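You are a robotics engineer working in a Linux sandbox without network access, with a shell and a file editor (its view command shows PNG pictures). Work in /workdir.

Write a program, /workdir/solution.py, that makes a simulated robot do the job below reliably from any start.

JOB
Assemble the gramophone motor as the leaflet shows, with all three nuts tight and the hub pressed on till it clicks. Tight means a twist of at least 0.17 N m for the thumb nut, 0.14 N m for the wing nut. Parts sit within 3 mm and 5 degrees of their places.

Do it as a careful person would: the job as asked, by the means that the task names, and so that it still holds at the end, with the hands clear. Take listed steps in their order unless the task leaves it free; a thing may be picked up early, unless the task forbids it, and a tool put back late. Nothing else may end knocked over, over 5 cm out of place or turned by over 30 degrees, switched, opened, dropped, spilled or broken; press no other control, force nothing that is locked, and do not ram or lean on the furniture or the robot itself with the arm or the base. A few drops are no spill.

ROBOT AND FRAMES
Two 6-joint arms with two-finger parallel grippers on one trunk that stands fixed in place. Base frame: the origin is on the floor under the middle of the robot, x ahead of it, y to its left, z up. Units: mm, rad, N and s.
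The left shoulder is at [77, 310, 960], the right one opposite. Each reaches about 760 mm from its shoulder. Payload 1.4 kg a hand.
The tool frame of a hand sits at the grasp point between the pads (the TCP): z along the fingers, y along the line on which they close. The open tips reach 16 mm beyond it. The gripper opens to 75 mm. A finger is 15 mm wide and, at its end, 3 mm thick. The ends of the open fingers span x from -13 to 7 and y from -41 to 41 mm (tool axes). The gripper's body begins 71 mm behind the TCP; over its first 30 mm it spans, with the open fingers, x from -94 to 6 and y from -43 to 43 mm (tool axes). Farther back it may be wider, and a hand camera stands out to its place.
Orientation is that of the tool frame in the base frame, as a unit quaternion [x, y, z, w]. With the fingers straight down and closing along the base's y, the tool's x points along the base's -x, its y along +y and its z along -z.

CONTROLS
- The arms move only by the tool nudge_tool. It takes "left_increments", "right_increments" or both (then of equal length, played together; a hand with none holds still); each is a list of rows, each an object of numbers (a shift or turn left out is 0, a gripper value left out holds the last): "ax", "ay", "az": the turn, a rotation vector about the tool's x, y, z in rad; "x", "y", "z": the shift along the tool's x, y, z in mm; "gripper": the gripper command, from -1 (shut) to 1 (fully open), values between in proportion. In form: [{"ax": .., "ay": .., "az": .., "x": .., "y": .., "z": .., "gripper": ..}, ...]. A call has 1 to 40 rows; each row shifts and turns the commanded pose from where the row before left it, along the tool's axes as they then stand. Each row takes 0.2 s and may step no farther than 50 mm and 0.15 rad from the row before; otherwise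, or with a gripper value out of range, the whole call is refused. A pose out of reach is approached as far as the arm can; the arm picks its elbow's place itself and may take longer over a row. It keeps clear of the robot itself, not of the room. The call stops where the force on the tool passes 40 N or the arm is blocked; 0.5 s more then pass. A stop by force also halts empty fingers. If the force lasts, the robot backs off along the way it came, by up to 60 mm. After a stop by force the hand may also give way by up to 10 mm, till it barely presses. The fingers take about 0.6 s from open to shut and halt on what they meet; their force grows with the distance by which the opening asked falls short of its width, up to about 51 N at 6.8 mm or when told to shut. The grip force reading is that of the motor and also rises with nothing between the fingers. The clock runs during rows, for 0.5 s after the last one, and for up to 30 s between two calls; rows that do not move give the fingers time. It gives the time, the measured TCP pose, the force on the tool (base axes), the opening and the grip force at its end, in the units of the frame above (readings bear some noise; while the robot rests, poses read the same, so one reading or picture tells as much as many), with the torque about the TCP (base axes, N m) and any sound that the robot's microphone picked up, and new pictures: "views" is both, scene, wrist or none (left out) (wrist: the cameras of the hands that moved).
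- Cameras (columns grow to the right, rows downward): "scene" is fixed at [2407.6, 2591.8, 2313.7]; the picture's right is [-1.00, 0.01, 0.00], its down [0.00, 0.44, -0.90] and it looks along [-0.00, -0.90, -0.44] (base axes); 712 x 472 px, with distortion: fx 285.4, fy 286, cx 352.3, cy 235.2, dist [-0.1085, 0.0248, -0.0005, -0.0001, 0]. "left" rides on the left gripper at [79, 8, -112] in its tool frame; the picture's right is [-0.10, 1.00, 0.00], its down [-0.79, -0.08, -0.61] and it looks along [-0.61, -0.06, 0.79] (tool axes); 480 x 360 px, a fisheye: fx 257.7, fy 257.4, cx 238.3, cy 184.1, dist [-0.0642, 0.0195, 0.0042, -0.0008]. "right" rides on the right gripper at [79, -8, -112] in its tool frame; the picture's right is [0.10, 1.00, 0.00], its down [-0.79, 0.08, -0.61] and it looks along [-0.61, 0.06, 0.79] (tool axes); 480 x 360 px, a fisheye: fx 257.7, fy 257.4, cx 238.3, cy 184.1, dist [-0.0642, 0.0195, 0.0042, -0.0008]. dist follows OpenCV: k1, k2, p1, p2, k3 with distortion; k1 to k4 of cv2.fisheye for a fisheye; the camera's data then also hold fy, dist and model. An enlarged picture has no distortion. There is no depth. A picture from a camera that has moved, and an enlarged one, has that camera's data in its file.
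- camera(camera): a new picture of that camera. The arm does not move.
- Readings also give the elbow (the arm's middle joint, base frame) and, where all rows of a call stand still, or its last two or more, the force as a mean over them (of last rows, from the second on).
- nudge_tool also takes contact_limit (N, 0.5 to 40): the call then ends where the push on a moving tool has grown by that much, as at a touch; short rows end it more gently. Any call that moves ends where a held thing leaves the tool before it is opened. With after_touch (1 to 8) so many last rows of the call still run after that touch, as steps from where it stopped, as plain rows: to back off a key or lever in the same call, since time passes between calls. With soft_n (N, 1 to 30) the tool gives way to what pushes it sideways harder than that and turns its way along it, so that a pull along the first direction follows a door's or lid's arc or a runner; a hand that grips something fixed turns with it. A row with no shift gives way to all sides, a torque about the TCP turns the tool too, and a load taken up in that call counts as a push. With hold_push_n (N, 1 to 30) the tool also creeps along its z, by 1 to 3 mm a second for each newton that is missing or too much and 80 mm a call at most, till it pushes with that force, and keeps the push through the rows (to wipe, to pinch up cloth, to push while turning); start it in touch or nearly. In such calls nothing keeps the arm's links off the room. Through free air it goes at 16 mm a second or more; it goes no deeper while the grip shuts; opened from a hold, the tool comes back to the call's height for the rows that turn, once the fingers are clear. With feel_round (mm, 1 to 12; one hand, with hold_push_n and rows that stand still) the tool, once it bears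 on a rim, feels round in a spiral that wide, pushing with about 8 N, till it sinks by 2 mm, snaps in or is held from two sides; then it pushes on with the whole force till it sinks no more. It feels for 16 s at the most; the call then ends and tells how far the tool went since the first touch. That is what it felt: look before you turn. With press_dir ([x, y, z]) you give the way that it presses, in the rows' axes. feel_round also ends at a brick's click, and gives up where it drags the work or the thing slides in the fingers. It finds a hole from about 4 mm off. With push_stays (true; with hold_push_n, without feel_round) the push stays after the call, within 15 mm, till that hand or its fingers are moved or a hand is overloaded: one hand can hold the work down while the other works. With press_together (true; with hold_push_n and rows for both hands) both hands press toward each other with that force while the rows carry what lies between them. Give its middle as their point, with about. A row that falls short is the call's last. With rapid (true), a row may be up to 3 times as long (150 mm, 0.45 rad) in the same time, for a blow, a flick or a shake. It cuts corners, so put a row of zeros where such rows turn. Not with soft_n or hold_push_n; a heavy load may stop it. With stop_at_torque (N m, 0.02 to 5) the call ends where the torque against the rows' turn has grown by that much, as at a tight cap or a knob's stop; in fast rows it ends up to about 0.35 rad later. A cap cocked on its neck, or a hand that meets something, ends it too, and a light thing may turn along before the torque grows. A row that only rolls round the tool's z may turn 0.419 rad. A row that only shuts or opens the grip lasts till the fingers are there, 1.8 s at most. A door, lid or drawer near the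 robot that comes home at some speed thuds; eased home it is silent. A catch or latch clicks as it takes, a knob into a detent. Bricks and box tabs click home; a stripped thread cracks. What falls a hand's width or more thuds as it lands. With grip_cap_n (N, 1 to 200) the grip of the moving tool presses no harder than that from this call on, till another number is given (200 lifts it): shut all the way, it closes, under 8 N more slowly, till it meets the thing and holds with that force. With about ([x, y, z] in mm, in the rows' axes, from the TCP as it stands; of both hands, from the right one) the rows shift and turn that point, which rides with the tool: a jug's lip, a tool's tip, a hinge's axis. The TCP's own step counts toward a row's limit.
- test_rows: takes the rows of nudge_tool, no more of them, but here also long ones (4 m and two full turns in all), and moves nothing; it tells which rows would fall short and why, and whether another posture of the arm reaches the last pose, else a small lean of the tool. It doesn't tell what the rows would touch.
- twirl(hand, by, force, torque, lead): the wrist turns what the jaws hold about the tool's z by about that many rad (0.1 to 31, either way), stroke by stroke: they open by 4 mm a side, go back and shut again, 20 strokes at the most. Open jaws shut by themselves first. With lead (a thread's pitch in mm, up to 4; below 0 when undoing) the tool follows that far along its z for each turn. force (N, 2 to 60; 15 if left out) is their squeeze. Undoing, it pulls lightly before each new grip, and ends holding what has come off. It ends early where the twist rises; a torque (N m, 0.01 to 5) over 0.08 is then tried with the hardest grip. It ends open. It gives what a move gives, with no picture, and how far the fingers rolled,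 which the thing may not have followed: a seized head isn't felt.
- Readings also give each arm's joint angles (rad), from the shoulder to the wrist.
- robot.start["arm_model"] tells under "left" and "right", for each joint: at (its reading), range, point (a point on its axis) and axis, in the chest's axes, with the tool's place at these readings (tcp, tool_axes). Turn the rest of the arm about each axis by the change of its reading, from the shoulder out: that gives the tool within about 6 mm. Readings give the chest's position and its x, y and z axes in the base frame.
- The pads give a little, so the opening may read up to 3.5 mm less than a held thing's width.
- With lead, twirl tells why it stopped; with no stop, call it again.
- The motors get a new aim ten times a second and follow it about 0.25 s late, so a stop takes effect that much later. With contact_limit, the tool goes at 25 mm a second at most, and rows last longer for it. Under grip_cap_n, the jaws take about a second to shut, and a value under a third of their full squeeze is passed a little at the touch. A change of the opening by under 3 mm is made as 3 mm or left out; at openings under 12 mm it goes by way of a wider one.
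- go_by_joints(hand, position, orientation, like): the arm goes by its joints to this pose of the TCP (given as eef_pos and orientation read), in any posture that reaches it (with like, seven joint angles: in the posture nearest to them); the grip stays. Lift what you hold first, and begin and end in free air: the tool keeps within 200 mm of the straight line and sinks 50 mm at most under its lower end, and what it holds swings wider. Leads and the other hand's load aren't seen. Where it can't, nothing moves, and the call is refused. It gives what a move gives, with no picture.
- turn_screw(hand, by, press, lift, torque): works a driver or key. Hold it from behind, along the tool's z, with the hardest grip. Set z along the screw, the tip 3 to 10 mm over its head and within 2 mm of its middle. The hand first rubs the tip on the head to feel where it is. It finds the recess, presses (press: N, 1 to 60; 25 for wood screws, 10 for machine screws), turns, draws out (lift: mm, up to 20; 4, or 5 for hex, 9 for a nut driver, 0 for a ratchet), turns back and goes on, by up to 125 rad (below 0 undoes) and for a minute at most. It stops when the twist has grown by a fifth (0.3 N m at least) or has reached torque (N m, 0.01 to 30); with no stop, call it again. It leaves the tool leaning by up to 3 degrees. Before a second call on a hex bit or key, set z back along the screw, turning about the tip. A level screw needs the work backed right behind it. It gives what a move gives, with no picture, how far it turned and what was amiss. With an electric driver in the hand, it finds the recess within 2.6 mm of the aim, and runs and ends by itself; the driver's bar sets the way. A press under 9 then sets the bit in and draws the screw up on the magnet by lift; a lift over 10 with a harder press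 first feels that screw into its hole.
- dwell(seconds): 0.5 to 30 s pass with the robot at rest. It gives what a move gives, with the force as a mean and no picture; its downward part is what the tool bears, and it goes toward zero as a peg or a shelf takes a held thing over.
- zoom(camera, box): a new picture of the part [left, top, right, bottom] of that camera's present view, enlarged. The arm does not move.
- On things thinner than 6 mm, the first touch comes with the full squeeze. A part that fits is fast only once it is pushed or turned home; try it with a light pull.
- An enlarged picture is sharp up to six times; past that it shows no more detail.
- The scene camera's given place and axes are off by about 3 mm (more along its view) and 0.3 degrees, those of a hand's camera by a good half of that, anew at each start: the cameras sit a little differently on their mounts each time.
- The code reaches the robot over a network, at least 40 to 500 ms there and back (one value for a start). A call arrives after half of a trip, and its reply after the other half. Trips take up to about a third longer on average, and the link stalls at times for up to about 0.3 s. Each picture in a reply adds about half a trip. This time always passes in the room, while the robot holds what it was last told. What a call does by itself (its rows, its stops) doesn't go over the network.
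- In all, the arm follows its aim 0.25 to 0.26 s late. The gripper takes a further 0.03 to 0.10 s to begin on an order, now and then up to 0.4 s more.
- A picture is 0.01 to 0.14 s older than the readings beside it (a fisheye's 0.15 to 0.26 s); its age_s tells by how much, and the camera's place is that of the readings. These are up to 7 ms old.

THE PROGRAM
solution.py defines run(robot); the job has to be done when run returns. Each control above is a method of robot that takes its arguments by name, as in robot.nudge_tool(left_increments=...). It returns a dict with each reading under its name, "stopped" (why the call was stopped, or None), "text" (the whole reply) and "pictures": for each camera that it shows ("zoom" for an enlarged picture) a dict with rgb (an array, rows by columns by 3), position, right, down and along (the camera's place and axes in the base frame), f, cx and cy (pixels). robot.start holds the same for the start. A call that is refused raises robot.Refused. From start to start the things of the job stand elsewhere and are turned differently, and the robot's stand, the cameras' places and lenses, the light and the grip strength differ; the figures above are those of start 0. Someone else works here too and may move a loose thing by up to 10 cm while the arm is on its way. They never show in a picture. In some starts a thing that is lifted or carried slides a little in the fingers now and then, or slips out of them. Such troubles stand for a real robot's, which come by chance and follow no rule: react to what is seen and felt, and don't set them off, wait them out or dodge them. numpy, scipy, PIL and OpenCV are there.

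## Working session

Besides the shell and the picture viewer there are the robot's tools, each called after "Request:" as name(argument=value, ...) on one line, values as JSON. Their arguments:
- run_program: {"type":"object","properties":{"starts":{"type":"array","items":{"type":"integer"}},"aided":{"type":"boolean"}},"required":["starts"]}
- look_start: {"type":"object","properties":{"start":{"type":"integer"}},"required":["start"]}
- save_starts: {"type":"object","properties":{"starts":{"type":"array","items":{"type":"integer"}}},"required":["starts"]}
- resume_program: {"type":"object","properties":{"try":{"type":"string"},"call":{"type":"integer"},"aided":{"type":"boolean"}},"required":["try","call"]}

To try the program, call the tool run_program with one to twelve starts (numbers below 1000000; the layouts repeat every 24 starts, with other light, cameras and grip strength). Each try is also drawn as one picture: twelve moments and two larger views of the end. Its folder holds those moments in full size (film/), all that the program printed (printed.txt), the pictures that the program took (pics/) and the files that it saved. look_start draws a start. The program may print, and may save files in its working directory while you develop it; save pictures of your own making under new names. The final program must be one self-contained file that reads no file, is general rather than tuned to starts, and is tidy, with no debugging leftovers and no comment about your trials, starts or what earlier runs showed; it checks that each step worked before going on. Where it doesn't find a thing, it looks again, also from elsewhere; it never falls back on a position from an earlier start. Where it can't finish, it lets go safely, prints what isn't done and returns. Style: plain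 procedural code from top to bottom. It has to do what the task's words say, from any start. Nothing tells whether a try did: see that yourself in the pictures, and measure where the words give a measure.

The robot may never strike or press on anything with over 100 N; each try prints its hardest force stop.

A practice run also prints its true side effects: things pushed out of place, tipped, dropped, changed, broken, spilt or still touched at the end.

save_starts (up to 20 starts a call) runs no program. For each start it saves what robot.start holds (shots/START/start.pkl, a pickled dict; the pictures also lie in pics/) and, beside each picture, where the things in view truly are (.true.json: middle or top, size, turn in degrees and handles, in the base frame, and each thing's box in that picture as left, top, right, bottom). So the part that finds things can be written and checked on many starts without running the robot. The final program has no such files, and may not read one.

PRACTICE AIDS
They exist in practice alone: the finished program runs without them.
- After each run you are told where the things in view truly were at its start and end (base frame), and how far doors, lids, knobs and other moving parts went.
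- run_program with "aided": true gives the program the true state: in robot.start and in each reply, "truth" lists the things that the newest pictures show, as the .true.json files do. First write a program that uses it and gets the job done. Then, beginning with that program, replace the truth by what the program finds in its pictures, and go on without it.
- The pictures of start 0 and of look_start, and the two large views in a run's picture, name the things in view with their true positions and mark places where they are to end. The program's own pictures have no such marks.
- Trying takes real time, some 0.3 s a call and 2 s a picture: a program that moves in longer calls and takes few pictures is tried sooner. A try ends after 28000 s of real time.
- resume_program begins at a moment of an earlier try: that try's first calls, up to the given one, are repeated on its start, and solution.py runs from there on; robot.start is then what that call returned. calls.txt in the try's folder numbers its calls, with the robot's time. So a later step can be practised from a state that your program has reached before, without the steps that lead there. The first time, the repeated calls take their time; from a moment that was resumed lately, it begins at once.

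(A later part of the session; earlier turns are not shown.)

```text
start 72: the program ran to its end; ended at 2930 s after 1129 calls; force stops 0; side effects: none; picture: runs/038_start72/film.png
truly, at the start (base frame, mm): spring barrel middle [570.0, 165.0, 768.0], turned -90.0 degrees; second wheel middle [570.0, -220.0, 788.0], turned -90.0 degrees; turntable spindle middle [570.0, -370.0, 805.0], turned -90.0 degrees; governor middle [570.0, -300.0, 789.0], turned -90.0 degrees; speed brake middle [497.0, -360.0, 790.0], turned -90.0 degrees; pillar middle [490.0, -235.0, 791.0], turned -90.0 degrees; pillar middle [490.0, -295.0, 791.0], turned -90.0 degrees; motor bridge middle [475.0, 233.0, 771.0], turned -90.0 degrees; pawl middle [348.0, 209.0, 757.0], turned 122.0 degrees; ratchet wheel middle [692.0, 223.0, 744.0], turned -110.0 degrees; thumb nut middle [395.0, 201.0, 759.0], turned 89.0 degrees; thumb nut middle [331.0, -186.0, 759.0], turned 10.0 degrees; wing nut middle [340.0, 34.0, 760.0], turned -109.0 degrees; turntable hub middle [622.0, 67.0, 768.0], turned 104.0 degrees; bridge rest middle [475.0, 233.0, 757.0], turned -90.0 degrees; peg board middle [530.0, -295.0, 767.0], turned -90.0 degrees
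truly, at the end (base frame, mm): spring barrel middle [465.0, 15.0, 786.0], turned -134.0 degrees; second wheel middle [465.0, -30.0, 798.0], turned -38.0 degrees; turntable spindle middle [465.0, -66.0, 813.0], turned -46.0 degrees; governor middle [465.0, -94.0, 799.0], turned -15.0 degrees; speed brake middle [436.0, -95.0, 798.0], turned -90.0 degrees; pillar middle [465.0, 65.0, 799.0], turned -37.0 degrees; pillar middle [465.0, -136.0, 799.0], turned -149.0 degrees; motor bridge middle [465.0, -36.0, 839.0], turned -90.0 degrees; pawl middle [469.0, -12.0, 843.0], turned -87.0 degrees; ratchet wheel middle [465.0, 15.0, 842.0], turned -161.0 degrees; thumb nut middle [465.0, 65.0, 845.0], turned 68.0 degrees; thumb nut middle [465.0, -135.0, 845.0], turned 4.0 degrees; wing nut middle [473.0, -3.0, 858.0], turned 132.0 degrees; turntable hub middle [464.0, -66.0, 861.0], turned 84.0 degrees; bridge rest middle [475.0, 233.0, 757.0], turned -90.0 degrees; peg board middle [529.0, -296.0, 767.0], turned -90.0 degrees
, -210)]
[1100 t=2872 r=7340/5460]   ov595 identify right ['wing nut'] [ 194. -210.    0.] -> False 
[1101 t=2878 r=7346/5467]   travel right miss [-1.3  0.7  1.1  0.4 -0.3  0.1] gap 75.0 
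[1102 t=2878 r=7347/5467] ov596 spots [(186, -210), (52, -108)]
[1103 t=2878 r=7351/5469]   ov597 identify right ['wing nut'] [ 186. -210.    0.] -> False 
SKIPPED wing nut not found: wing nut
[1103 t=2878 r=7352/5469] PLAN hub left cost 2.2 leans 36 35 from [160.23 101.62  16.1 ] to SEAT
[1105 t=2889 r=7360/5477]   travel left miss [ 3.1  0.5  0.1  0.1 -0.1  0.1] gap 68.0 
[1106 t=2889 r=7363/5478]   ov598 identify left ['hub'] [160.23 101.62  16.1 ] -> True (hub merit 0.59 score 0.63 [158.7 102.3  16.3] head 1 tilt 0 TRUE [157. 102.  16.] d [-2. -0. -0.] yaw 104.0 tilt 0)
[1108 t=2892 r=7368/5483]   ov599 refit left hub score 0.65/843 moved [-1.3 -0.5  0.1  0.  -0.   0. ] [157.5 101.9  16.4] head -25 tilt 0 TRUE [157. 102.  16.] d [-0.  0. -0.] yaw 104.0 tilt 0
[1109 t=2894 r=7369/5485]     steer drop 0.0 miss [ 1.1 -0.8 -0.4  0.3 -0.   0. ] z 25.2 slack -0.2 Fz 0.3
[1111 t=2898 r=7385/5500]   took hub True gap 46.5 grip force 51.0
[1112 t=2901 r=7391/5506]   travel left miss [ 2.7 -2.1  7.5 -0.6 -0.9 -0.1] gap 46.5 weight 1.4
[1113 t=2901 r=7392/5507]   ov600 held hub True score 0.62 moved [-0.2 -0.1  0.1 -0.   0.1  0. ] gap 46.5 [ -2.7 -28.7 128.5] head -45 tilt 1 TRUE [ -3. -28. 127.] d [-0.  1. -1.] yaw 84.0 tilt 1
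[1114 t=2901 r=7394/5509]   ov601 bed_offset left score 0.52/894 moved [-0.6 -0.6  1.5 -0.  -0.4  0. ] 
[1115 t=2903 r=7399/5513]     steer drop 0.0 miss [-0.  -0.4  0.7  0.1 -0.4  0. ] z 141.0 slack -7.3 Fz -1.5
[1116 t=2903 r=7400/5514]   ov602 bed_offset left score 0.51/901 moved [-0.1 -0.3  0.3 -0.  -0.  -0. ] 
[1117 t=2905 r=7402/5517]     steer drop 5.9 miss [-0.4 -0.3  3.7  0.1  0.  -0.1] z 137.7 slack -4.6 Fz 0.0
[1118 t=2907 r=7414/5528]     steer drop 8.7 miss [ 1.5 -0.8 12.5 -0.2  0.1  0.1] z 125.2 slack 1.7 Fz -1.9
[1118 t=2907 r=7414/5528]   touch_down True goal [ -5.41 -27.13 120.96]
[1119 t=2909 r=7427/5541]   lowered, height -1.5
[1123 t=2916 r=7500/5614] HEARD snap
[1123 t=2918 r=7500/5614]   pressed True [ 0.4 -2.2 20.1]
[1127 t=2924 r=7536/5650]   ov603 bed_offset left score 0.52/1013 moved [-0.3  1.1  1.5 -0.  -0.6  0.2] 
[1128 t=2924 r=7539/5652]   ov604 HEIGHT hub -1.7 score 0.70 [  0.6 -31.5 108.3] head -45 tilt 0 TRUE [ -1. -31. 109.] d [-2.  1.  1.] yaw 84.0 tilt 1
[1128 t=2924 r=7539/5652] checkpoint hub
The motor is assembled.

start 76: the program ran to its end; ended at 1063 s after 646 calls; force stops 0; side effects: none; picture: runs/038_start76/film.png
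truly, at the start (base frame, mm): spring barrel middle [651.0, 140.0, 763.0], turned -109.0 degrees; second wheel middle [570.0, -320.0, 788.0], turned -90.0 degrees; turntable spindle middle [570.0, -470.0, 805.0], turned -90.0 degrees; governor middle [570.0, -400.0, 789.0], turned -90.0 degrees; speed brake middle [497.0, -460.0, 790.0], turned -90.0 degrees; pillar middle [490.0, -335.0, 791.0], turned -90.0 degrees; pillar middle [490.0, -395.0, 791.0], turned -90.0 degrees; motor bridge middle [475.0, 133.0, 771.0], turned -90.0 degrees; pawl middle [341.0, -98.0, 757.0], turned -80.0 degrees; ratchet wheel middle [542.0, 34.0, 756.0], turned 171.0 degrees; thumb nut middle [422.0, -470.0, 759.0], turned 100.0 degrees; thumb nut middle [398.0, -413.0, 759.0], turned -27.0 degrees; wing nut middle [390.0, 159.0, 760.0], turned 77.0 degrees; bridge rest middle [475.0, 133.0, 757.0], turned -90.0 degrees; motor bed middle [465.0, -135.0, 804.0], turned -90.0 degrees; repair board middle [475.0, -135.0, 746.0], turned -90.0 degrees
truly, at the end (base frame, mm): spring barrel middle [465.0, -85.0, 786.0], turned -120.0 degrees; second wheel middle [464.0, -130.0, 798.0], turned -15.0 degrees; turntable spindle middle [464.0, -167.0, 813.0], turned -62.0 degrees; governor middle [464.0, -194.0, 799.0], turned 9.0 degrees; speed brake middle [436.0, -194.0, 798.0], turned -90.0 degrees; pillar middle [465.0, -35.0, 799.0], turned 8.0 degrees; pillar middle [465.0, -235.0, 799.0], turned -175.0 degrees; motor bridge middle [464.0, -135.0, 839.0], turned -90.0 degrees; pawl middle [468.0, -111.0, 843.0], turned -90.0 degrees; ratchet wheel middle [464.0, -86.0, 842.0], turned 120.0 degrees; thumb nut middle [465.0, -235.0, 845.0], turned 113.0 degrees; thumb nut middle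 [465.0, -35.0, 845.0], turned 9.0 degrees; wing nut middle [465.0, -85.0, 857.0], turned 47.0 degrees; turntable hub middle [462.0, -167.0, 861.0], turned -24.0 degrees; peg board middle [529.0, -395.0, 767.0], turned -90.0 degrees; motor bed middle [465.0, -135.0, 804.0], turned -90.0 degrees
019 r=4324/3829]   ov191 HEIGHT wing nut 0.3 score 0.54 [  1.5  49.3 104.8] head 137 tilt 0 TRUE [  0.  50. 105.] d [-2.  1.  0.] yaw 47.0 tilt 0
[618 t=1019 r=4324/3829] checkpoint wing nut
[618 t=1019 r=4325/3829] PLAN hub right cost 1.9 leans 30 30 from [126.11  57.46  15.99] to SEAT
[619 t=1026 r=4332/3835]   travel right miss [ 1.1  0.6 -2.9 -0.1  0.2  0.6] gap 67.8 
[620 t=1026 r=4334/3836]   ov192 identify right ['hub'] [126.11  57.46  15.99] -> True (hub merit 0.59 score 0.66 [126.1  59.8  17.4] head 65 tilt 0 TRUE [122.  57.  16.] d [-4. -3. -1.] yaw 28.0 tilt 0)
[622 t=1028 r=4339/3840]   ov193 refit right hub score 0.69/885 moved [-3.  -1.4  1.4 -0.4 -0.2 -0.1] [123.1  58.4  18.8] head 65 tilt 0 TRUE [122.  57.  16.] d [-1. -1. -3.] yaw 28.0 tilt 0
[623 t=1030 r=4340/3842]     steer drop 0.0 miss [-1.5  0.  -2.6 -0.3 -0.2  0.3] z 30.3 slack 4.4 Fz 0.1
[624 t=1030 r=4341/3843]     steer drop 0.0 miss [-0.6  0.5  0.5 -0.  -0.  -0.2] z 27.1 slack 3.3 Fz 0.6
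[626 t=1034 r=4356/3857]   took hub True gap 46.6 grip force 56.8
[627 t=1036 r=4361/3863]   travel right miss [ 1.   1.2  2.  -0.1 -0.5  0.4] gap 46.6 weight 1.2
[628 t=1036 r=4363/3864]   ov194 held hub True score 0.60 moved [ 0.2  0.3  0.1  0.1  0.1 -0.1] gap 46.6 [ -1.3 -32.4 133.4] head 15 tilt 1 TRUE [ -2. -32. 132.] d [-1.  0. -1.] yaw -23.0 tilt 1
[629 t=1036 r=4367/3866]   ov195 bed_offset right score 0.55/1409 moved [-0.6  0.4  1.4  0.  -0.6 -0.3] 
[630 t=1039 r=4371/3870]     steer drop 0.0 miss [-0.4  0.5 -1.7 -0.2 -0.   0. ] z 141.3 slack -0.7 Fz -1.0
[631 t=1039 r=4372/3871]   ov196 bed_offset right score 0.55/1410 moved [-0.2 -0.2 -0.  -0.   0.   0.1] 
[632 t=1040 r=4374/3873]     steer drop 6.0 miss [-0.5 -0.6  3.4 -0.3  0.3  0. ] z 137.7 slack 1.8 Fz -0.9
[633 t=1041 r=4376/3875]     steer drop 4.7 miss [0.1 0.6 4.  0.3 0.4 0. ] z 133.7 slack 2.5 Fz 0.0
[634 t=1043 r=4384/3884]     steer drop 7.2 miss [ 1.5  0.9 11.5  0.2 -0.3 -0. ] z 122.3 slack 4.6 Fz -0.6
[634 t=1043 r=4384/3884]   touch_down True goal [ -5.52 -32.41 118.51]
[635 t=1045 r=4396/3895]   lowered, height 0.1
[640 t=1051 r=4446/3945] HEARD snap
[640 t=1053 r=4446/3945]   pressed True [ 1.6 -0.2 21. ]
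[644 t=1058 r=4475/3972]   ov197 bed_offset right score 0.59/1423 moved [-0.9 -0.   0.8  0.1 -0.5 -0.1] 
[645 t=1058 r=4478/3975]   ov198 HEIGHT hub -0.8 score 0.70 [ -1.4 -30.8 109.2] head 15 tilt 1 TRUE [ -3. -32. 109.] d [-2. -1. -0.] yaw -24.0 tilt 2
[645 t=1058 r=4478/3975] checkpoint hub
The motor is assembled.

start 77: the program ran to its end; ended at 1252 s after 688 calls; force stops 0; side effects: none; picture: runs/038_start77/film.png
truly, at the start (base frame, mm): spring barrel middle [570.0, 115.0, 768.0], turned -90.0 degrees; second wheel middle [570.0, -270.0, 788.0], turned -90.0 degrees; turntable spindle middle [570.0, -420.0, 805.0], turned -90.0 degrees; governor middle [570.0, -350.0, 789.0], turned -90.0 degrees; speed brake middle [497.0, -410.0, 790.0], turned -90.0 degrees; pillar middle [490.0, -285.0, 791.0], turned -90.0 degrees; pillar middle [490.0, -345.0, 791.0], turned -90.0 degrees; motor bridge middle [475.0, 183.0, 771.0], turned -90.0 degrees; pawl middle [311.0, -9.0, 745.0], turned 88.0 degrees; ratchet wheel middle [537.0, 218.0, 756.0], turned 5.0 degrees; thumb nut middle [372.0, 134.0, 759.0], turned 75.0 degrees; thumb nut middle [328.0, -47.0, 759.0], turned 124.0 degrees; wing nut middle [352.0, -225.0, 760.0], turned -26.0 degrees; turntable hub middle [594.0, -11.0, 768.0], turned 95.0 degrees; bridge rest middle [475.0, 183.0, 757.0], turned -90.0 degrees; peg board middle [530.0, -345.0, 767.0], turned -90.0 degrees
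truly, at the end (base frame, mm): spring barrel middle [465.0, -35.0, 786.0], turned -135.0 degrees; second wheel middle [465.0, -80.0, 798.0], turned -15.0 degrees; turntable spindle middle [465.0, -115.0, 813.0], turned -45.0 degrees; governor middle [465.0, -144.0, 799.0], turned -15.0 degrees; speed brake middle [436.0, -144.0, 798.0], turned -90.0 degrees; pillar middle [465.0, 15.0, 799.0], turned -37.0 degrees; pillar middle [465.0, -185.0, 799.0], turned 172.0 degrees; motor bridge middle [465.0, -85.0, 839.0], turned -90.0 degrees; pawl middle [469.0, -61.0, 843.0], turned -88.0 degrees; ratchet wheel middle [465.0, -35.0, 842.0], turned -61.0 degrees; thumb nut middle [465.0, 15.0, 845.0], turned 67.0 degrees; thumb nut middle [465.0, -185.0, 845.0], turned 69.0 degrees; wing nut middle [465.0, -35.0, 857.0], turned -180.0 degrees; turntable hub middle [464.0, -115.0, 861.0], turned 88.0 degrees; bridge rest middle [475.0, 183.0, 757.0], turned -90.0 degrees; peg board middle [557.0, -320.0, 767.0], turned -90.0 degrees
N hub left cost 2.5 leans 36 35 from [130.34  73.61  15.99] to SEAT
[661 t=1212 r=4510/3921]   travel left miss [ 1.1  2.7 -1.4 -0.1  0.   0.6] gap 67.8 
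[662 t=1212 r=4513/3922]   ov212 identify left ['hub'] [130.34  73.61  15.99] -> True (hub merit 0.59 score 0.63 [130.1  73.8  16.5] head -30 tilt 0 TRUE [129.  74.  16.] d [-1.  0. -1.] yaw 95.0 tilt 0)
[664 t=1215 r=4517/3926]   ov213 refit left hub score 0.70/850 moved [-1.5 -0.6  0.2  0.1 -0.2  0. ] [128.6  73.3  16.7] head -39 tilt 0 TRUE [129.  74.  16.] d [ 0.  1. -1.] yaw 95.0 tilt 0
[665 t=1216 r=4519/3928]     steer drop 0.0 miss [ 0.6 -1.  -3.2  0.3 -0.   0.3] z 28.3 slack 4.9 Fz 0.7
[666 t=1217 r=4520/3929]     steer drop 0.0 miss [ 0.1 -0.3  0.3 -0.1  0.3 -0.2] z 24.8 slack 3.9 Fz 0.7
[668 t=1221 r=4539/3948]   took hub True gap 46.6 grip force 59.1
[669 t=1223 r=4544/3953]   travel left miss [ 4.8 -1.1  6.3 -0.6 -1.   0.6] gap 46.6 weight 1.2
[670 t=1223 r=4546/3954]   ov214 held hub True score 0.61 moved [-0.6  0.1 -0.  -0.   0.   0. ] gap 46.6 [ -5.2 -30.4 130. ] head -45 tilt 1 TRUE [ -6. -31. 128.] d [-1. -1. -2.] yaw 88.0 tilt 1
[671 t=1223 r=4548/3956]   ov215 bed_offset left score 0.52/983 moved [-0.2 -0.   2.8 -0.4 -0.4  0.1] 
[672 t=1226 r=4552/3960]     steer drop 0.0 miss [ 0.7 -0.2  1.  -0.4 -0.2  0.2] z 139.7 slack -5.8 Fz -1.1
[673 t=1226 r=4554/3961]   ov216 bed_offset left score 0.51/1326 moved [ 0.3  1.3 -0.9  0.1  0.1  0.2] 
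[674 t=1227 r=4557/3964]     steer drop 6.0 miss [ 0.8  0.2  5.1 -0.1  0.1  0.4] z 134.3 slack -5.1 Fz -1.0
[675 t=1228 r=4558/3965]     steer drop 1.0 miss [ 1.3  0.4  0.3 -0.1 -0.2  0.1] z 133.9 slack -4.4 Fz -1.4
[676 t=1229 r=4560/3967]     steer drop 0.7 miss [-0.8 -0.7 -0.4  0.1 -0.1  0. ] z 134.3 slack -3.3 Fz -0.9
[677 t=1230 r=4562/3969]     steer drop 1.1 miss [-0.1  0.   0.6  0.  -0.  -0. ] z 133.8 slack -2.8 Fz -1.7
[678 t=1232 r=4573/3980]     steer drop 7.0 miss [ 0.4 -1.7 12.1 -0.2  0.1  0.1] z 121.6 slack 2.3 Fz -2.2
[678 t=1232 r=4573/3980]   touch_down True goal [ -4.22 -25.6  118.75]
[679 t=1234 r=4584/3992]   lowered, height -1.0
[682 t=1238 r=4627/4034] HEARD snap
[682 t=1240 r=4627/4034]   pressed True [-0.3  1.4 13.9]
[686 t=1246 r=4654/4060]   ov217 bed_offset left score 0.53/1082 moved [-2.2 -0.2  1.3 -0.2 -0.3 -0.1] 
[687 t=1246 r=4657/4063]   ov218 HEIGHT hub -1.2 score 0.67 [  0.4 -30.6 108.8] head -45 tilt 1 TRUE [ -1. -30. 109.] d [-1.  1.  0.] yaw 88.0 tilt 1
[687 t=1246 r=4657/4063] checkpoint hub
The motor is assembled.

start 82: the program ran to its end; ended at 1072 s after 597 calls; force stops 0; side effects: none; picture: runs/038_start82/film.png
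truly, at the start (base frame, mm): spring barrel middle [601.0, 170.0, 768.0], turned 150.0 degrees; second wheel middle [570.0, -220.0, 788.0], turned -90.0 degrees; turntable spindle middle [570.0, -370.0, 805.0], turned -90.0 degrees; governor middle [570.0, -300.0, 789.0], turned -90.0 degrees; speed brake middle [497.0, -360.0, 790.0], turned -90.0 degrees; pillar middle [490.0, -235.0, 791.0], turned -90.0 degrees; pillar middle [490.0, -295.0, 791.0], turned -90.0 degrees; motor bridge middle [475.0, 233.0, 771.0], turned -90.0 degrees; pawl middle [311.0, -188.0, 745.0], turned -146.0 degrees; ratchet wheel middle [583.0, 294.0, 756.0], turned 17.0 degrees; thumb nut middle [355.0, -186.0, 759.0], turned -142.0 degrees; thumb nut middle [412.0, -356.0, 759.0], turned -109.0 degrees; wing nut middle [309.0, -39.0, 749.0], turned -161.0 degrees; turntable hub middle [604.0, 36.0, 768.0], turned -109.0 degrees; bridge rest middle [475.0, 233.0, 757.0], turned -90.0 degrees; motor bed middle [465.0, -35.0, 804.0], turned -90.0 degrees
truly, at the end (base frame, mm): spring barrel middle [465.0, 15.0, 786.0], turned 70.0 degrees; second wheel middle [465.0, -30.0, 798.0], turned -34.0 degrees; turntable spindle middle [465.0, -66.0, 813.0], turned -45.0 degrees; governor middle [465.0, -94.0, 799.0], turned -14.0 degrees; speed brake middle [437.0, -94.0, 798.0], turned -89.0 degrees; pillar middle [464.0, 65.0, 799.0], turned -36.0 degrees; pillar middle [465.0, -136.0, 799.0], turned -134.0 degrees; motor bridge middle [465.0, -35.0, 839.0], turned -90.0 degrees; pawl middle [468.0, -12.0, 843.0], turned -90.0 degrees; ratchet wheel middle [465.0, 15.0, 842.0], turned -54.0 degrees; thumb nut middle [465.0, 65.0, 845.0], turned -124.0 degrees; thumb nut middle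 [465.0, -135.0, 845.0], turned -109.0 degrees; wing nut middle [465.0, 15.0, 857.0], turned 122.0 degrees; turntable hub middle [464.0, -66.0, 861.0], turned -107.0 degrees; bridge rest middle [475.0, 233.0, 757.0], turned -90.0 degrees; peg board middle [530.0, -295.0, 767.0], turned -90.0 degrees
[-0. -1. -0.] yaw 122.0 tilt 0
[569 t=1024 r=4113/3643] checkpoint wing nut
[569 t=1024 r=4114/3643] PLAN hub left cost 2.5 leans 35 35 from [140.81  69.88  15.83] to SEAT
[570 t=1030 r=4119/3648]   travel left miss [ 0.9  1.4 -2.   0.1 -0.  -0.6] gap 67.9 
[571 t=1030 r=4122/3649]   ov177 identify left ['hub'] [140.81  69.88  15.83] -> True (hub merit 0.57 score 0.58 [141.2  69.7  16.6] head -44 tilt 1 TRUE [139.  71.  16.] d [-2.  1. -1.] yaw -109.0 tilt 0)
[573 t=1033 r=4127/3654]   ov178 refit left hub score 0.67/849 moved [-2.  -1.7  1.2  0.9  0.1  0. ] [139.2  68.   17.8] head -46 tilt 0 TRUE [139.  71.  16.] d [-0.  3. -2.] yaw -109.0 tilt 0
[574 t=1034 r=4129/3656]     steer drop 0.0 miss [-0.1 -1.6 -1.1  0.5 -0.  -0.1] z 27.3 slack 3.9 Fz -0.2
[575 t=1035 r=4130/3657]     steer drop 0.0 miss [ 0.7  0.2 -0.7  0.1  0.1  0.3] z 26.9 slack 4.3 Fz 0.5
[577 t=1039 r=4147/3675]   took hub True gap 46.3 grip force 56.3
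[578 t=1041 r=4152/3679]   travel left miss [ 1.6 -0.5  4.9 -0.7 -0.7 -0.1] gap 46.3 weight 2.0
[579 t=1041 r=4154/3681]   ov179 held hub True score 0.62 moved [ 0.2 -0.   0.1  0.  -0.1 -0. ] gap 46.3 [ -2.1 -30.3 130.4] head -45 tilt 1 TRUE [ -1. -29. 129.] d [ 1.  1. -1.] yaw -108.0 tilt 1
[580 t=1041 r=4157/3682]   ov180 bed_offset left score 0.51/1261 moved [-2.2 -1.   2.3 -0.2 -0.2  0.2] 
[581 t=1044 r=4161/3686]     steer drop 0.0 miss [-0.7 -1.1  1.2 -0.2 -0.3 -0. ] z 141.4 slack -5.8 Fz -1.8
[582 t=1044 r=4162/3688]   ov181 bed_offset left score 0.53/1255 moved [-0.3 -0.2  0.2  0.   0.1 -0.1] 
[583 t=1046 r=4164/3690]     steer drop 5.3 miss [-0.9  0.8  2.8  0.1  0.5 -0. ] z 138.9 slack -3.1 Fz -0.4
[584 t=1047 r=4166/3692]     steer drop 2.6 miss [0.9 0.1 2.3 0.  0.  0. ] z 136.6 slack -2.8 Fz -1.5
[585 t=1048 r=4168/3694]     steer drop 0.3 miss [ 0.6 -0.1 -0.  -0.   0.1  0.1] z 136.6 slack -2.5 Fz -1.2
[586 t=1050 r=4178/3703]     steer drop 6.8 miss [-0.7 -1.1  6.9 -0.3  0.  -0.2] z 129.7 slack 6.0 Fz -0.3
[586 t=1050 r=4178/3703]   touch_down True goal [ -6.42 -28.16 121.8 ]
[587 t=1052 r=4190/3715]   lowered, height -0.8
[591 t=1058 r=4235/3760] HEARD snap
[591 t=1060 r=4235/3760]   pressed True [ 0.6 -0.5 19.6]
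[595 t=1066 r=4260/3783]   ov182 bed_offset left score 0.52/1057 moved [-0.7  0.8  1.5 -0.2 -0.3  0.2] 
[596 t=1066 r=4263/3786]   ov183 HEIGHT hub -1.6 score 0.67 [ -0.9 -32.8 108.4] head -45 tilt 1 TRUE [ -1. -31. 109.] d [-0.  2.  1.] yaw -107.0 tilt 1
[596 t=1066 r=4263/3786] checkpoint hub
The motor is assembled.

start 83: the program ran to its end; ended at 1361 s after 649 calls; force stops 0; side effects: none; picture: runs/038_start83/film.png
truly, at the start (base frame, mm): spring barrel middle [668.0, 274.0, 756.0], turned 92.0 degrees; second wheel middle [570.0, -170.0, 788.0], turned -90.0 degrees; turntable spindle middle [570.0, -320.0, 805.0], turned -90.0 degrees; governor middle [570.0, -250.0, 789.0], turned -90.0 degrees; speed brake middle [498.0, -310.0, 790.0], turned -90.0 degrees; pillar middle [490.0, -185.0, 791.0], turned -90.0 degrees; pillar middle [490.0, -245.0, 791.0], turned -90.0 degrees; motor bridge middle [475.0, 283.0, 771.0], turned -90.0 degrees; pawl middle [368.0, 199.0, 757.0], turned 100.0 degrees; ratchet wheel middle [549.0, 207.0, 756.0], turned 25.0 degrees; thumb nut middle [375.0, 57.0, 759.0], turned -71.0 degrees; thumb nut middle [326.0, 10.0, 759.0], turned -167.0 degrees; wing nut middle [361.0, 279.0, 760.0], turned 102.0 degrees; turntable hub middle [640.0, 350.0, 756.0], turned -4.0 degrees; bridge rest middle [475.0, 283.0, 757.0], turned -90.0 degrees; peg board middle [530.0, -245.0, 767.0], turned -90.0 degrees
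truly, at the end (base frame, mm): spring barrel middle [465.0, 65.0, 786.0], turned 150.0 degrees; second wheel middle [465.0, 20.0, 798.0], turned -39.0 degrees; turntable spindle middle [465.0, -16.0, 813.0], turned -61.0 degrees; governor middle [465.0, -44.0, 799.0], turned -15.0 degrees; speed brake middle [436.0, -44.0, 798.0], turned -90.0 degrees; pillar middle [465.0, 115.0, 799.0], turned -83.0 degrees; pillar middle [465.0, -85.0, 799.0], turned 173.0 degrees; motor bridge middle [465.0, 14.0, 839.0], turned -90.0 degrees; pawl middle [469.0, 39.0, 843.0], turned -91.0 degrees; ratchet wheel middle [465.0, 65.0, 842.0], turned -45.0 degrees; thumb nut middle [465.0, 115.0, 845.0], turned -18.0 degrees; thumb nut middle [465.0, -85.0, 845.0], turned 72.0 degrees; wing nut middle [465.0, 65.0, 857.0], turned 120.0 degrees; turntable hub middle [465.0, -16.0, 861.0], turned -61.0 degrees; bridge rest middle [475.0, 283.0, 757.0], turned -90.0 degrees; peg board middle [530.0, -246.0, 767.0], turned -90.0 degrees
1313 r=4775/4053]   ov204 bed_offset left score 0.61/1132 moved [-0.5 -1.4  0.4  0.  -0.4 -0. ] 
[623 t=1313 r=4778/4055]   ov205 HEIGHT wing nut 0.5 score 0.54 [  0.4  50.8 105. ] head 29 tilt 0 TRUE [  0.  50. 105.] d [-0. -1. -0.] yaw 120.0 tilt 0
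[623 t=1313 r=4778/4055] checkpoint wing nut
[623 t=1313 r=4779/4055] PLAN hub left cost 1.7 leans 27 25 from [183.44 339.94   4.14] to SEAT
[624 t=1319 r=4782/4058]   travel left miss [-3.  -1.2 -3.9  0.   0.4  0.1] gap 67.8 
[625 t=1319 r=4784/4059]   ov206 identify left ['hub'] [183.44 339.94   4.14] -> True (hub merit 0.68 score 0.68 [176.8 335.7   3.6] head 14 tilt 0 TRUE [175. 335.   4.] d [-2. -1.  0.] yaw -4.0 tilt 0)
[627 t=1322 r=4787/4062]   ov207 refit left hub score 0.65/870 moved [ 2.8  0.2  1.3  0.2 -1.3  0.1] [179.7 335.9   4.9] head 12 tilt 1 TRUE [175. 335.   4.] d [-5. -1. -1.] yaw -4.0 tilt 0
[628 t=1324 r=4788/4063]     steer drop 0.0 miss [ 1.4 -0.8  1.8  0.2 -0.5 -0. ] z 12.2 slack 0.2 Fz 0.2
[629 t=1325 r=4789/4064]     steer drop 0.0 miss [-1.1  1.   1.2 -0.3  0.1  0.2] z 12.8 slack -0.5 Fz -0.5
[631 t=1329 r=4794/4069]   took hub True gap 46.7 grip force 56.5
[632 t=1333 r=4800/4075]   travel left miss [-1.6 -1.5  3.8 -0.4 -0.4 -0.1] gap 46.7 weight 1.6
[633 t=1333 r=4801/4076]   ov208 held hub True score 0.56 moved [ 0.  -0.1 -0.  -0.1 -0.1  0. ] gap 46.7 [  0.5 -30.9 132.1] head -45 tilt 0 TRUE [  0. -30. 132.] d [-0.  1. -0.] yaw -60.0 tilt 2
[634 t=1333 r=4803/4077]   ov209 bed_offset left score 0.54/955 moved [-1.   0.2  1.7 -0.3 -0.4  0.1] 
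[635 t=1336 r=4807/4080]     steer drop 0.0 miss [ 0.7  0.  -0.8 -0.3 -0.2  0.3] z 141.4 slack -3.0 Fz -0.6
[636 t=1336 r=4808/4081]   ov210 bed_offset left score 0.53/965 moved [-0.3 -0.2  0.   0.  -0.1 -0.1] 
[637 t=1338 r=4810/4084]     steer drop 6.0 miss [-0.6  0.   4.6  0.1  0.1  0. ] z 136.5 slack -1.8 Fz -0.6
[638 t=1340 r=4817/4090]     steer drop 8.9 miss [ 0.3  0.  10.7  0.3  0.3  0.2] z 125.8 slack 4.1 Fz 0.6
[638 t=1340 r=4817/4090]   touch_down True goal [ -3.45 -28.79 119.62]
[639 t=1342 r=4824/4097]   lowered, height -1.4
[643 t=1347 r=4872/4146] HEARD snap
[643 t=1349 r=4872/4146]   pressed True [ 0.1 -1.2 18.7]
[647 t=1355 r=4901/4173]   ov211 bed_offset left score 0.53/1027 moved [-0.5  1.   0.9 -0.3 -0.2  0.1] 
[648 t=1355 r=4904/4176]   ov212 HEIGHT hub -2.3 score 0.68 [  1.3 -31.9 107.7] head -45 tilt 0 TRUE [  0. -31. 109.] d [-1.  1.  1.] yaw -61.0 tilt 0
[648 t=1355 r=4904/4176] checkpoint hub
The motor is assembled.

start 84: the program ran to its end; ended at 1540 s after 769 calls; force stops 0; side effects: none; picture: runs/038_start84/film.png
truly, at the start (base frame, mm): spring barrel middle [651.0, 207.0, 763.0], turned 138.0 degrees; second wheel middle [570.0, -270.0, 788.0], turned -90.0 degrees; turntable spindle middle [570.0, -420.0, 805.0], turned -90.0 degrees; governor middle [570.0, -350.0, 789.0], turned -90.0 degrees; speed brake middle [497.0, -410.0, 790.0], turned -90.0 degrees; pillar middle [490.0, -285.0, 791.0], turned -90.0 degrees; pillar middle [490.0, -345.0, 791.0], turned -90.0 degrees; motor bridge middle [475.0, 183.0, 771.0], turned -90.0 degrees; pawl middle [333.0, -203.0, 757.0], turned 134.0 degrees; ratchet wheel middle [548.0, 140.0, 756.0], turned -134.0 degrees; thumb nut middle [399.0,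 -323.0, 759.0], turned -12.0 degrees; thumb nut middle [388.0, -277.0, 759.0], turned -153.0 degrees; wing nut middle [315.0, 105.0, 750.0], turned 3.0 degrees; turntable hub middle [621.0, 5.0, 768.0], turned -75.0 degrees; bridge rest middle [475.0, 183.0, 757.0], turned -90.0 degrees; peg board middle [530.0, -345.0, 767.0], turned -90.0 degrees
truly, at the end (base frame, mm): spring barrel middle [465.0, -35.0, 786.0], turned 124.0 degrees; second wheel middle [465.0, -79.0, 798.0], turned -14.0 degrees; turntable spindle middle [466.0, -116.0, 813.0], turned -45.0 degrees; governor middle [465.0, -144.0, 799.0], turned -15.0 degrees; speed brake middle [437.0, -144.0, 798.0], turned -90.0 degrees; pillar middle [465.0, 15.0, 799.0], turned -15.0 degrees; pillar middle [465.0, -185.0, 799.0], turned -128.0 degrees; motor bridge middle [465.0, -85.0, 839.0], turned -90.0 degrees; pawl middle [469.0, -61.0, 843.0], turned -90.0 degrees; ratchet wheel middle [465.0, -35.0, 842.0], turned 152.0 degrees; thumb nut middle [465.0, -185.0, 845.0], turned -10.0 degrees; thumb nut middle [465.0, 15.0, 845.0], turned -123.0 degrees; wing nut middle [465.0, -35.0, 857.0], turned 120.0 degrees; turntable hub middle [467.0, -117.0, 861.0], turned -97.0 degrees; peg board middle [529.0, -346.0, 767.0], turned -90.0 degrees; bridge rest middle [475.0, 183.0, 757.0], turned -90.0 degrees
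]   ov261 bed_offset left score 0.54/1330 moved [-0.4  0.7 -2.2  0.1  0.1  0. ] 
[743 t=1499 r=5251/4581]     steer drop 0.3 miss [ 2.2 -0.8 -1.4 -0.4 -0.3  0.2] z 133.9 slack -7.7 Fz -1.2
[744 t=1501 r=5254/4585]     steer drop 0.6 miss [-0.3  0.9 -1.2  0.2  0.2  0.1] z 135.1 slack -5.7 Fz -0.2
[745 t=1502 r=5257/4587]     steer drop 1.8 miss [ 1.2 -0.5  4.3 -0.   0.   0.2] z 130.8 slack -8.4 Fz -1.1
[746 t=1503 r=5259/4590]     steer drop 0.3 miss [ 0.9 -0.3  0.3 -0.   0.   0.2] z 130.5 slack -8.4 Fz -1.7
[747 t=1504 r=5261/4592]     steer drop 0.3 miss [-0.   1.1 -0.5 -0.  -0.3 -0.3] z 130.9 slack -7.6 Fz -1.8
[748 t=1505 r=5264/4594]     steer drop 0.3 miss [ 0.1  1.1  0.   0.  -0.3 -0.1] z 130.9 slack -7.3 Fz -0.6
[749 t=1507 r=5279/4610]     steer drop 4.1 miss [-2.4  1.1  0.7  0.5  0.8  0.1] z 130.3 slack 7.4 Fz 1.0
[749 t=1507 r=5279/4610]   touch_down False goal [ -4.02 -27.21 118.85]
[750 t=1507 r=5282/4613]   ov262 held hub True score 0.68 moved [ 0.   0.  -0.1  0.  -0.2 -0. ] gap 46.6 [  2.8 -33.2 121.7] head -45 tilt 1 TRUE [  3. -34. 122.] d [ 0. -1.  0.] yaw -97.0 tilt 1
[751 t=1507 r=5288/4618]   ov263 bed_offset left score 0.55/1299 moved [ 0.2  1.3 -2.4  0.2  0.1  0. ] 
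[753 t=1511 r=5305/4635]     steer drop 0.8 miss [-2.3  1.4  2.7  0.1  0.2  0.2] z 131.0 slack -10.2 Fz -0.7
[754 t=1512 r=5314/4644]     steer drop 0.3 miss [-1.5  1.   0.2  0.1  0.2  0.3] z 130.9 slack -10.1 Fz -0.2
[755 t=1513 r=5321/4651]     steer drop 0.3 miss [-0.4 -0.6  0.2  0.2 -0.2 -0.2] z 130.6 slack -10.2 Fz -1.0
[756 t=1514 r=5325/4655]     steer drop 0.3 miss [ 0.8 -0.8  2.2 -0.2 -0.  -0.1] z 128.4 slack -12.1 Fz -0.6
[757 t=1515 r=5330/4660]     steer drop 0.3 miss [ 0.6 -0.6 -0.4 -0.2 -0.2 -0.1] z 128.8 slack -11.4 Fz -1.5
[758 t=1516 r=5332/4662]     steer drop 0.3 miss [ 0.6 -1.  -0.3 -0.1 -0.1 -0.1] z 129.1 slack -10.8 Fz -1.2
[759 t=1518 r=5342/4672]     steer drop 3.0 miss [ 0.3 -2.   5.9 -0.3 -0.2 -0.1] z 123.3 slack -2.6 Fz -1.3
[759 t=1518 r=5342/4672]   touch_down True goal [ -5.41 -25.95 118.47]
[760 t=1520 r=5358/4688]   lowered, height -0.6
[763 t=1525 r=5410/4740] HEARD snap
[763 t=1527 r=5410/4740]   pressed True [-2.9  2.8 18. ]
[767 t=1534 r=5452/4781]   ov264 bed_offset left score 0.57/1071 moved [-1.7  0.8  0.9  0.  -0.1  0.1] 
[768 t=1534 r=5456/4784]   ov265 HEIGHT hub -1.0 score 0.70 [  2.1 -32.9 109. ] head -45 tilt 2 TRUE [  2. -32. 109.] d [-0.  1.  0.] yaw -97.0 tilt 1
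[768 t=1534 r=5456/4784] checkpoint hub
The motor is assembled.

start 86: the program ran to its end; ended at 1138 s after 591 calls; force stops 0; side effects: none; picture: runs/038_start86/film.png
truly, at the start (base frame, mm): spring barrel middle [570.0, 215.0, 768.0], turned -90.0 degrees; second wheel middle [570.0, -170.0, 788.0], turned -90.0 degrees; turntable spindle middle [570.0, -320.0, 805.0], turned -90.0 degrees; governor middle [570.0, -250.0, 789.0], turned -90.0 degrees; speed brake middle [497.0, -310.0, 790.0], turned -90.0 degrees; pillar middle [490.0, -185.0, 791.0], turned -90.0 degrees; pillar middle [490.0, -245.0, 791.0], turned -90.0 degrees; motor bridge middle [475.0, 283.0, 771.0], turned -90.0 degrees; pawl middle [407.0, 170.0, 757.0], turned 56.0 degrees; ratchet wheel middle [682.0, 262.0, 744.0], turned 86.0 degrees; thumb nut middle [350.0, -122.0, 759.0], turned -19.0 degrees; thumb nut middle [414.0, 220.0, 759.0], turned 35.0 degrees; wing nut middle [345.0, 18.0, 760.0], turned -109.0 degrees; turntable hub middle [588.0, 30.0, 768.0], turned -84.0 degrees; motor bed middle [465.0, 15.0, 804.0], turned -90.0 degrees; repair board middle [475.0, 15.0, 746.0], turned -90.0 degrees
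truly, at the end (base frame, mm): spring barrel middle [465.0, 65.0, 786.0], turned -138.0 degrees; second wheel middle [465.0, 19.0, 798.0], turned -20.0 degrees; turntable spindle middle [465.0, -16.0, 813.0], turned -65.0 degrees; governor middle [465.0, -44.0, 799.0], turned -15.0 degrees; speed brake middle [436.0, -45.0, 798.0], turned -90.0 degrees; pillar middle [465.0, 115.0, 799.0], turned -82.0 degrees; pillar middle [465.0, -86.0, 799.0], turned -111.0 degrees; motor bridge middle [465.0, 15.0, 839.0], turned -90.0 degrees; pawl middle [469.0, 39.0, 843.0], turned -90.0 degrees; ratchet wheel middle [466.0, 65.0, 842.0], turned 29.0 degrees; thumb nut middle [465.0, -85.0, 845.0], turned -32.0 degrees; thumb nut middle [465.0, 115.0, 845.0], turned 32.0 degrees; wing nut middle [465.0, 65.0, 857.0], turned 135.0 degrees; turntable hub middle [465.0, -16.0, 861.0], turned -45.0 degrees; bridge rest middle [475.0, 283.0, 757.0], turned -90.0 degrees; peg board middle [530.0, -245.0, 767.0], turned -90.0 degrees
4286/3773]   ov177 HEIGHT wing nut 0.4 score 0.61 [  0.6  50.5 104.9] head 45 tilt 0 TRUE [  0.  50. 105.] d [-1. -1.  0.] yaw 135.0 tilt 0
[564 t=1087 r=4286/3773] checkpoint wing nut
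[564 t=1087 r=4286/3773] PLAN hub left cost 3.2 leans 40 40 from [123.35  14.58  16.14] to SEAT
[565 t=1094 r=4293/3779]   travel left miss [ 1.   1.2 -3.1 -0.5 -0.2  0.1] gap 67.8 
[566 t=1094 r=4296/3780]   ov178 identify left ['hub'] [123.35  14.58  16.14] -> True (hub merit 0.74 score 0.75 [125.6  15.3  16.5] head -77 tilt 1 TRUE [123.  15.  16.] d [-3. -0. -1.] yaw -84.0 tilt 0)
[568 t=1097 r=4302/3786]   ov179 refit left hub score 0.72/829 moved [-3.7 -1.6  2.3  0.2  0.   0. ] [122.   13.7  18.9] head -69 tilt 1 TRUE [123.  15.  16.] d [ 1.  1. -3.] yaw -84.0 tilt 0
[569 t=1099 r=4303/3788]     steer drop 0.0 miss [-1.5 -1.7 -1.6  0.2 -0.   0.1] z 28.3 slack 3.0 Fz -0.5
[570 t=1100 r=4305/3789]     steer drop 0.0 miss [-0.5  0.7  0.5 -0.1  0.   0.2] z 26.3 slack 2.2 Fz 0.1
[572 t=1104 r=4316/3800]   took hub True gap 46.6 grip force 52.2
[573 t=1106 r=4320/3805]   travel left miss [ 2.2  0.3  3.8 -0.5 -0.7  0.7] gap 46.6 weight 1.7
[574 t=1106 r=4322/3806]   ov180 held hub True score 0.56 moved [ 0.3  0.3  0.2  0.2 -0.3 -0.2] gap 46.6 [ -1.8 -30.3 131.7] head -31 tilt 1 TRUE [ -3. -30. 130.] d [-1.  0. -2.] yaw -46.0 tilt 1
[575 t=1106 r=4327/3808]   ov181 bed_offset left score 0.49/1453 moved [-0.9  0.1  1.7  0.3 -0.   0.4] 
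[576 t=1110 r=4331/3812]     steer drop 0.0 miss [ 0.4 -2.   0.7  0.  -0.5 -0.2] z 137.4 slack -4.4 Fz -1.5
[577 t=1110 r=4333/3813]   ov182 bed_offset left score 0.49/1454 moved [-0.3 -0.2  0.   0.  -0.   0. ] 
[578 t=1112 r=4336/3817]     steer drop 5.7 miss [-0.9  0.4  1.   0.2  0.4 -0.1] z 136.3 slack 0.2 Fz -0.5
[579 t=1113 r=4338/3819]     steer drop 4.7 miss [-0.3  0.3  3.   0.4  0.7 -0.1] z 133.3 slack 1.8 Fz -0.3
[580 t=1115 r=4345/3826]     steer drop 8.2 miss [-0.2 -1.3 11.1 -0.2 -0.  -0.1] z 122.2 slack 7.5 Fz 0.4
[580 t=1115 r=4345/3826]   touch_down True goal [ -6.1  -28.76 117.16]
[581 t=1117 r=4359/3840]   lowered, height -0.5
[585 t=1124 r=4418/3899] HEARD snap
[585 t=1126 r=4418/3899]   pressed True [-0.7  0.3 20.1]
[589 t=1132 r=4451/3930]   ov183 bed_offset left score 0.50/1214 moved [-1.4  0.4  1.4  0.2 -0.5  0.1] 
[590 t=1132 r=4455/3933]   ov184 HEIGHT hub -1.3 score 0.66 [  1.  -31.1 108.7] head -30 tilt 0 TRUE [  0. -31. 109.] d [-1.  0.  0.] yaw -45.0 tilt 0
[590 t=1132 r=4455/3933] checkpoint hub
The motor is assembled.
```

```bash
cd /workdir; python3 tmp/sum.py 038 | cut -c1-260; grep -n "STOPPED" runs/038_start*/printed.txt | grep -v torque | cut -c1-220
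```

```text
038_start72 c1128 t2924 r7539 
   survey@78 | barrel@100 l(19,20)+ h0.8 | spindl@121 r(20,20)+ h0.2 | second@143 r(20,20)+ h0.3 | govern@163 r(15,15)+ h-0.2 | brake@190 r(25,25)-+ h0.2 | Lpilla@212 r(30,30)+ h0.5 | Rpilla@233 r(0,0)+ h-0.5 | bridge@259 l(20,20)+w h0.5 | Lthumb@315 l(10,10)+
038_start76 c645 t1058 r4478 
   survey@86 | barrel@122 l(34,40)S r(10,10)+ h1.0 | spindl@142 r(25,25)+ h0.2 | second@163 r(20,20)+ h0.3 | govern@185 r(15,15)+ h-0.1 | brake@236 r(25,25)----+ h-0.0 | Lpilla@271 r(15,15) SLIP FIND r(15,15)+ h0.3 | Rpilla@317 r(0,0)---+ h-1.4 | bridge@368 l(
038_start77 c687 t1246 r4657 
   survey@72 | barrel@97 l(20,20)+ h0.8 | spindl@121 r(20,20)+ h0.5 | second@141 r(20,20)+ h-0.4 | govern@163 r(20,20)+ h-0.0 | brake@301 r(25,25) SLIP FIND NONE NONE RAKE NONE NONE RAKE NONE NONE RAKE r(59,-21)S FINDx NONE NONE RAKE NONE NONE RAKE NONE NONE R
038_start78 c589 t1188 r4439 
   survey@77 | barrel@104 l(19,20) FINDx l(15,15)+ h0.3 | spindl@141 r(20,20)-+ h0.2 | second@165 r(20,20)+ h0.4 | govern@187 r(15,15)+ h-0.3 | brake@209 r(25,25)+ h0.0 | Lpilla@239 r(35,35)-+ h0.1 | Rpilla@265 r(0,0)+ww h-0.4 | bridge@289 l(15,15)+ h0.5 | Lth
038_start79 c697 t1343 r4812 
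   survey@76 | barrel@131 l(20,20)----+ h0.6 | spindl@155 r(20,20)+ h0.7 | second@176 r(20,20)+ h0.6 | govern@199 r(15,15)+ h0.3 | brake@237 r(25,25)--+ h-0.2 | Lpilla@261 r(30,30)+w h0.3 | Rpilla@286 r(0,0)+ww h-1.2 | bridge@313 l(20,20)+w h0.1 | Lthumb@400 l
038_start80 c686 t1248 r5231 
   survey@80 | barrel@132 l(20,20)----+ h0.8 | spindl@158 r(20,20)+ h0.6 | second@179 r(20,20)+ h0.5 | govern@202 r(20,20)+ h-0.0 | brake@223 r(25,25)+ h0.1 | Lpilla@248 r(30,30)+ h0.2 | Rpilla@288 r(0,0)--+ h0.4 | bridge@316 l(25,25)+ h0.9 | Lthumb@383 l(50,-
038_start81 c571 t991 r4041 
   survey@75 | barrel@98 l(20,20)+ h0.2 | spindl@121 r(20,20)+ h0.5 | second@144 r(20,20)+ h0.1 | govern@168 r(15,15)+ h-0.0 | brake@191 r(25,25)+ h-0.2 | Lpilla@214 r(30,30)+ h-1.3 | Rpilla@251 r(0,0)--+w h-0.4 | bridge@286 l(25,25)-+ h-0.6 | Lthumb@349 l(10,
038_start82 c596 t1066 r4263 
   survey@73 | barrel@95 l(24,25)+ h0.8 | spindl@129 r(20,20)-+ h0.8 | second@154 r(20,20)+ h0.5 | govern@182 r(20,20)-+ h-0.2 | brake@212 r(25,25)-+ h0.5 | Lpilla@236 r(30,30)+ h-0.7 | Rpilla@257 r(0,0)+ h-1.2 | bridge@285 l(25,25)+ h0.5 | Lthumb@341 r(25,25)
038_start83 c648 t1355 r4904 
   survey@86 | barrel@111 l(31,30)+ h1.5 | spindl@132 r(20,20)+ h0.4 | second@156 r(20,20)+ h0.2 | govern@177 r(20,20)+ h0.1 | brake@200 r(25,25)+ h0.2 | Lpilla@221 r(35,35)+ h0.3 | Rpilla@243 r(0,0)+w h-0.1 | bridge@269 l(10,10)+w h0.4 | Lthumb@322 l(5,5)+ h6
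038_start84 c768 t1534 r5456 
   survey@145 | barrel@199 l(33,40)S r(15,15)--+ h1.4 | spindl@219 r(20,20)+ h0.3 | second@240 r(20,20)+ h0.1 | govern@267 r(15,15)+ h-0.5 | brake@290 r(25,25)+ h0.4 | Lpilla@313 r(20,20)+ h0.8 | Rpilla@355 r(0,0) SLIP FIND r(0,0)-+ h-0.4 | bridge@379 l(30,30)
038_start86 c590 t1132 r4455 
   survey@77 | barrel@98 l(19,20)+ h0.7 | spindl@119 r(25,25)+ h0.1 | second@141 r(30,30)+ h0.2 | govern@161 r(25,25)+ h0.1 | brake@193 r(25,25)--+ h-0.0 | Lpilla@235 r(40,40)--+ h-0.2 | Rpilla@264 r(-10,-10)-+ h-0.7 | bridge@298 l(20,20)+www h0.5 | Lthumb@376
038_start93 c631 t1230 r4524 
   survey@65 | barrel@88 l(20,20)+ h0.7 | spindl@112 r(20,20)+ h0.4 | second@133 r(20,20)+ h0.3 | govern@156 r(15,15)+ h0.1 | brake@181 r(25,25)+ h0.3 | Lpilla@203 r(30,30)+ h0.5 | Rpilla@226 r(0,0)+w h-0.3 | bridge@249 l(25,25)+ h1.0 | Lthumb@327 r(25,25)--+ 
runs/038_start76/printed.txt:219:[244 t=389 r=1461/1046] STOPPED stopped in row 5 (right hand): the held thing left the tool; the commanded pose is now the measured one
runs/038_start77/printed.txt:157:[171 t=290 r=1046/667] STOPPED stopped in row 10 (right hand): the held thing left the tool; the commanded pose is now the measured one
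runs/038_start77/printed.txt:440:[422 t=713 r=2523/2029] STOPPED stopped in row 7 (left hand): the held thing left the tool; the commanded pose is now the measured one
runs/038_start84/printed.txt:285:[321 t=602 r=1971/1494] STOPPED stopped in row 7 (right hand): the held thing left the tool; the commanded pose is now the measured one
runs/038_start93/printed.txt:457:[507 t=921 r=3425/3066] STOPPED stopped in row 3 (left hand): the force on the tool passed its limit at 40 N (the readings are from after the stop); the commanded pose is now the measured
```

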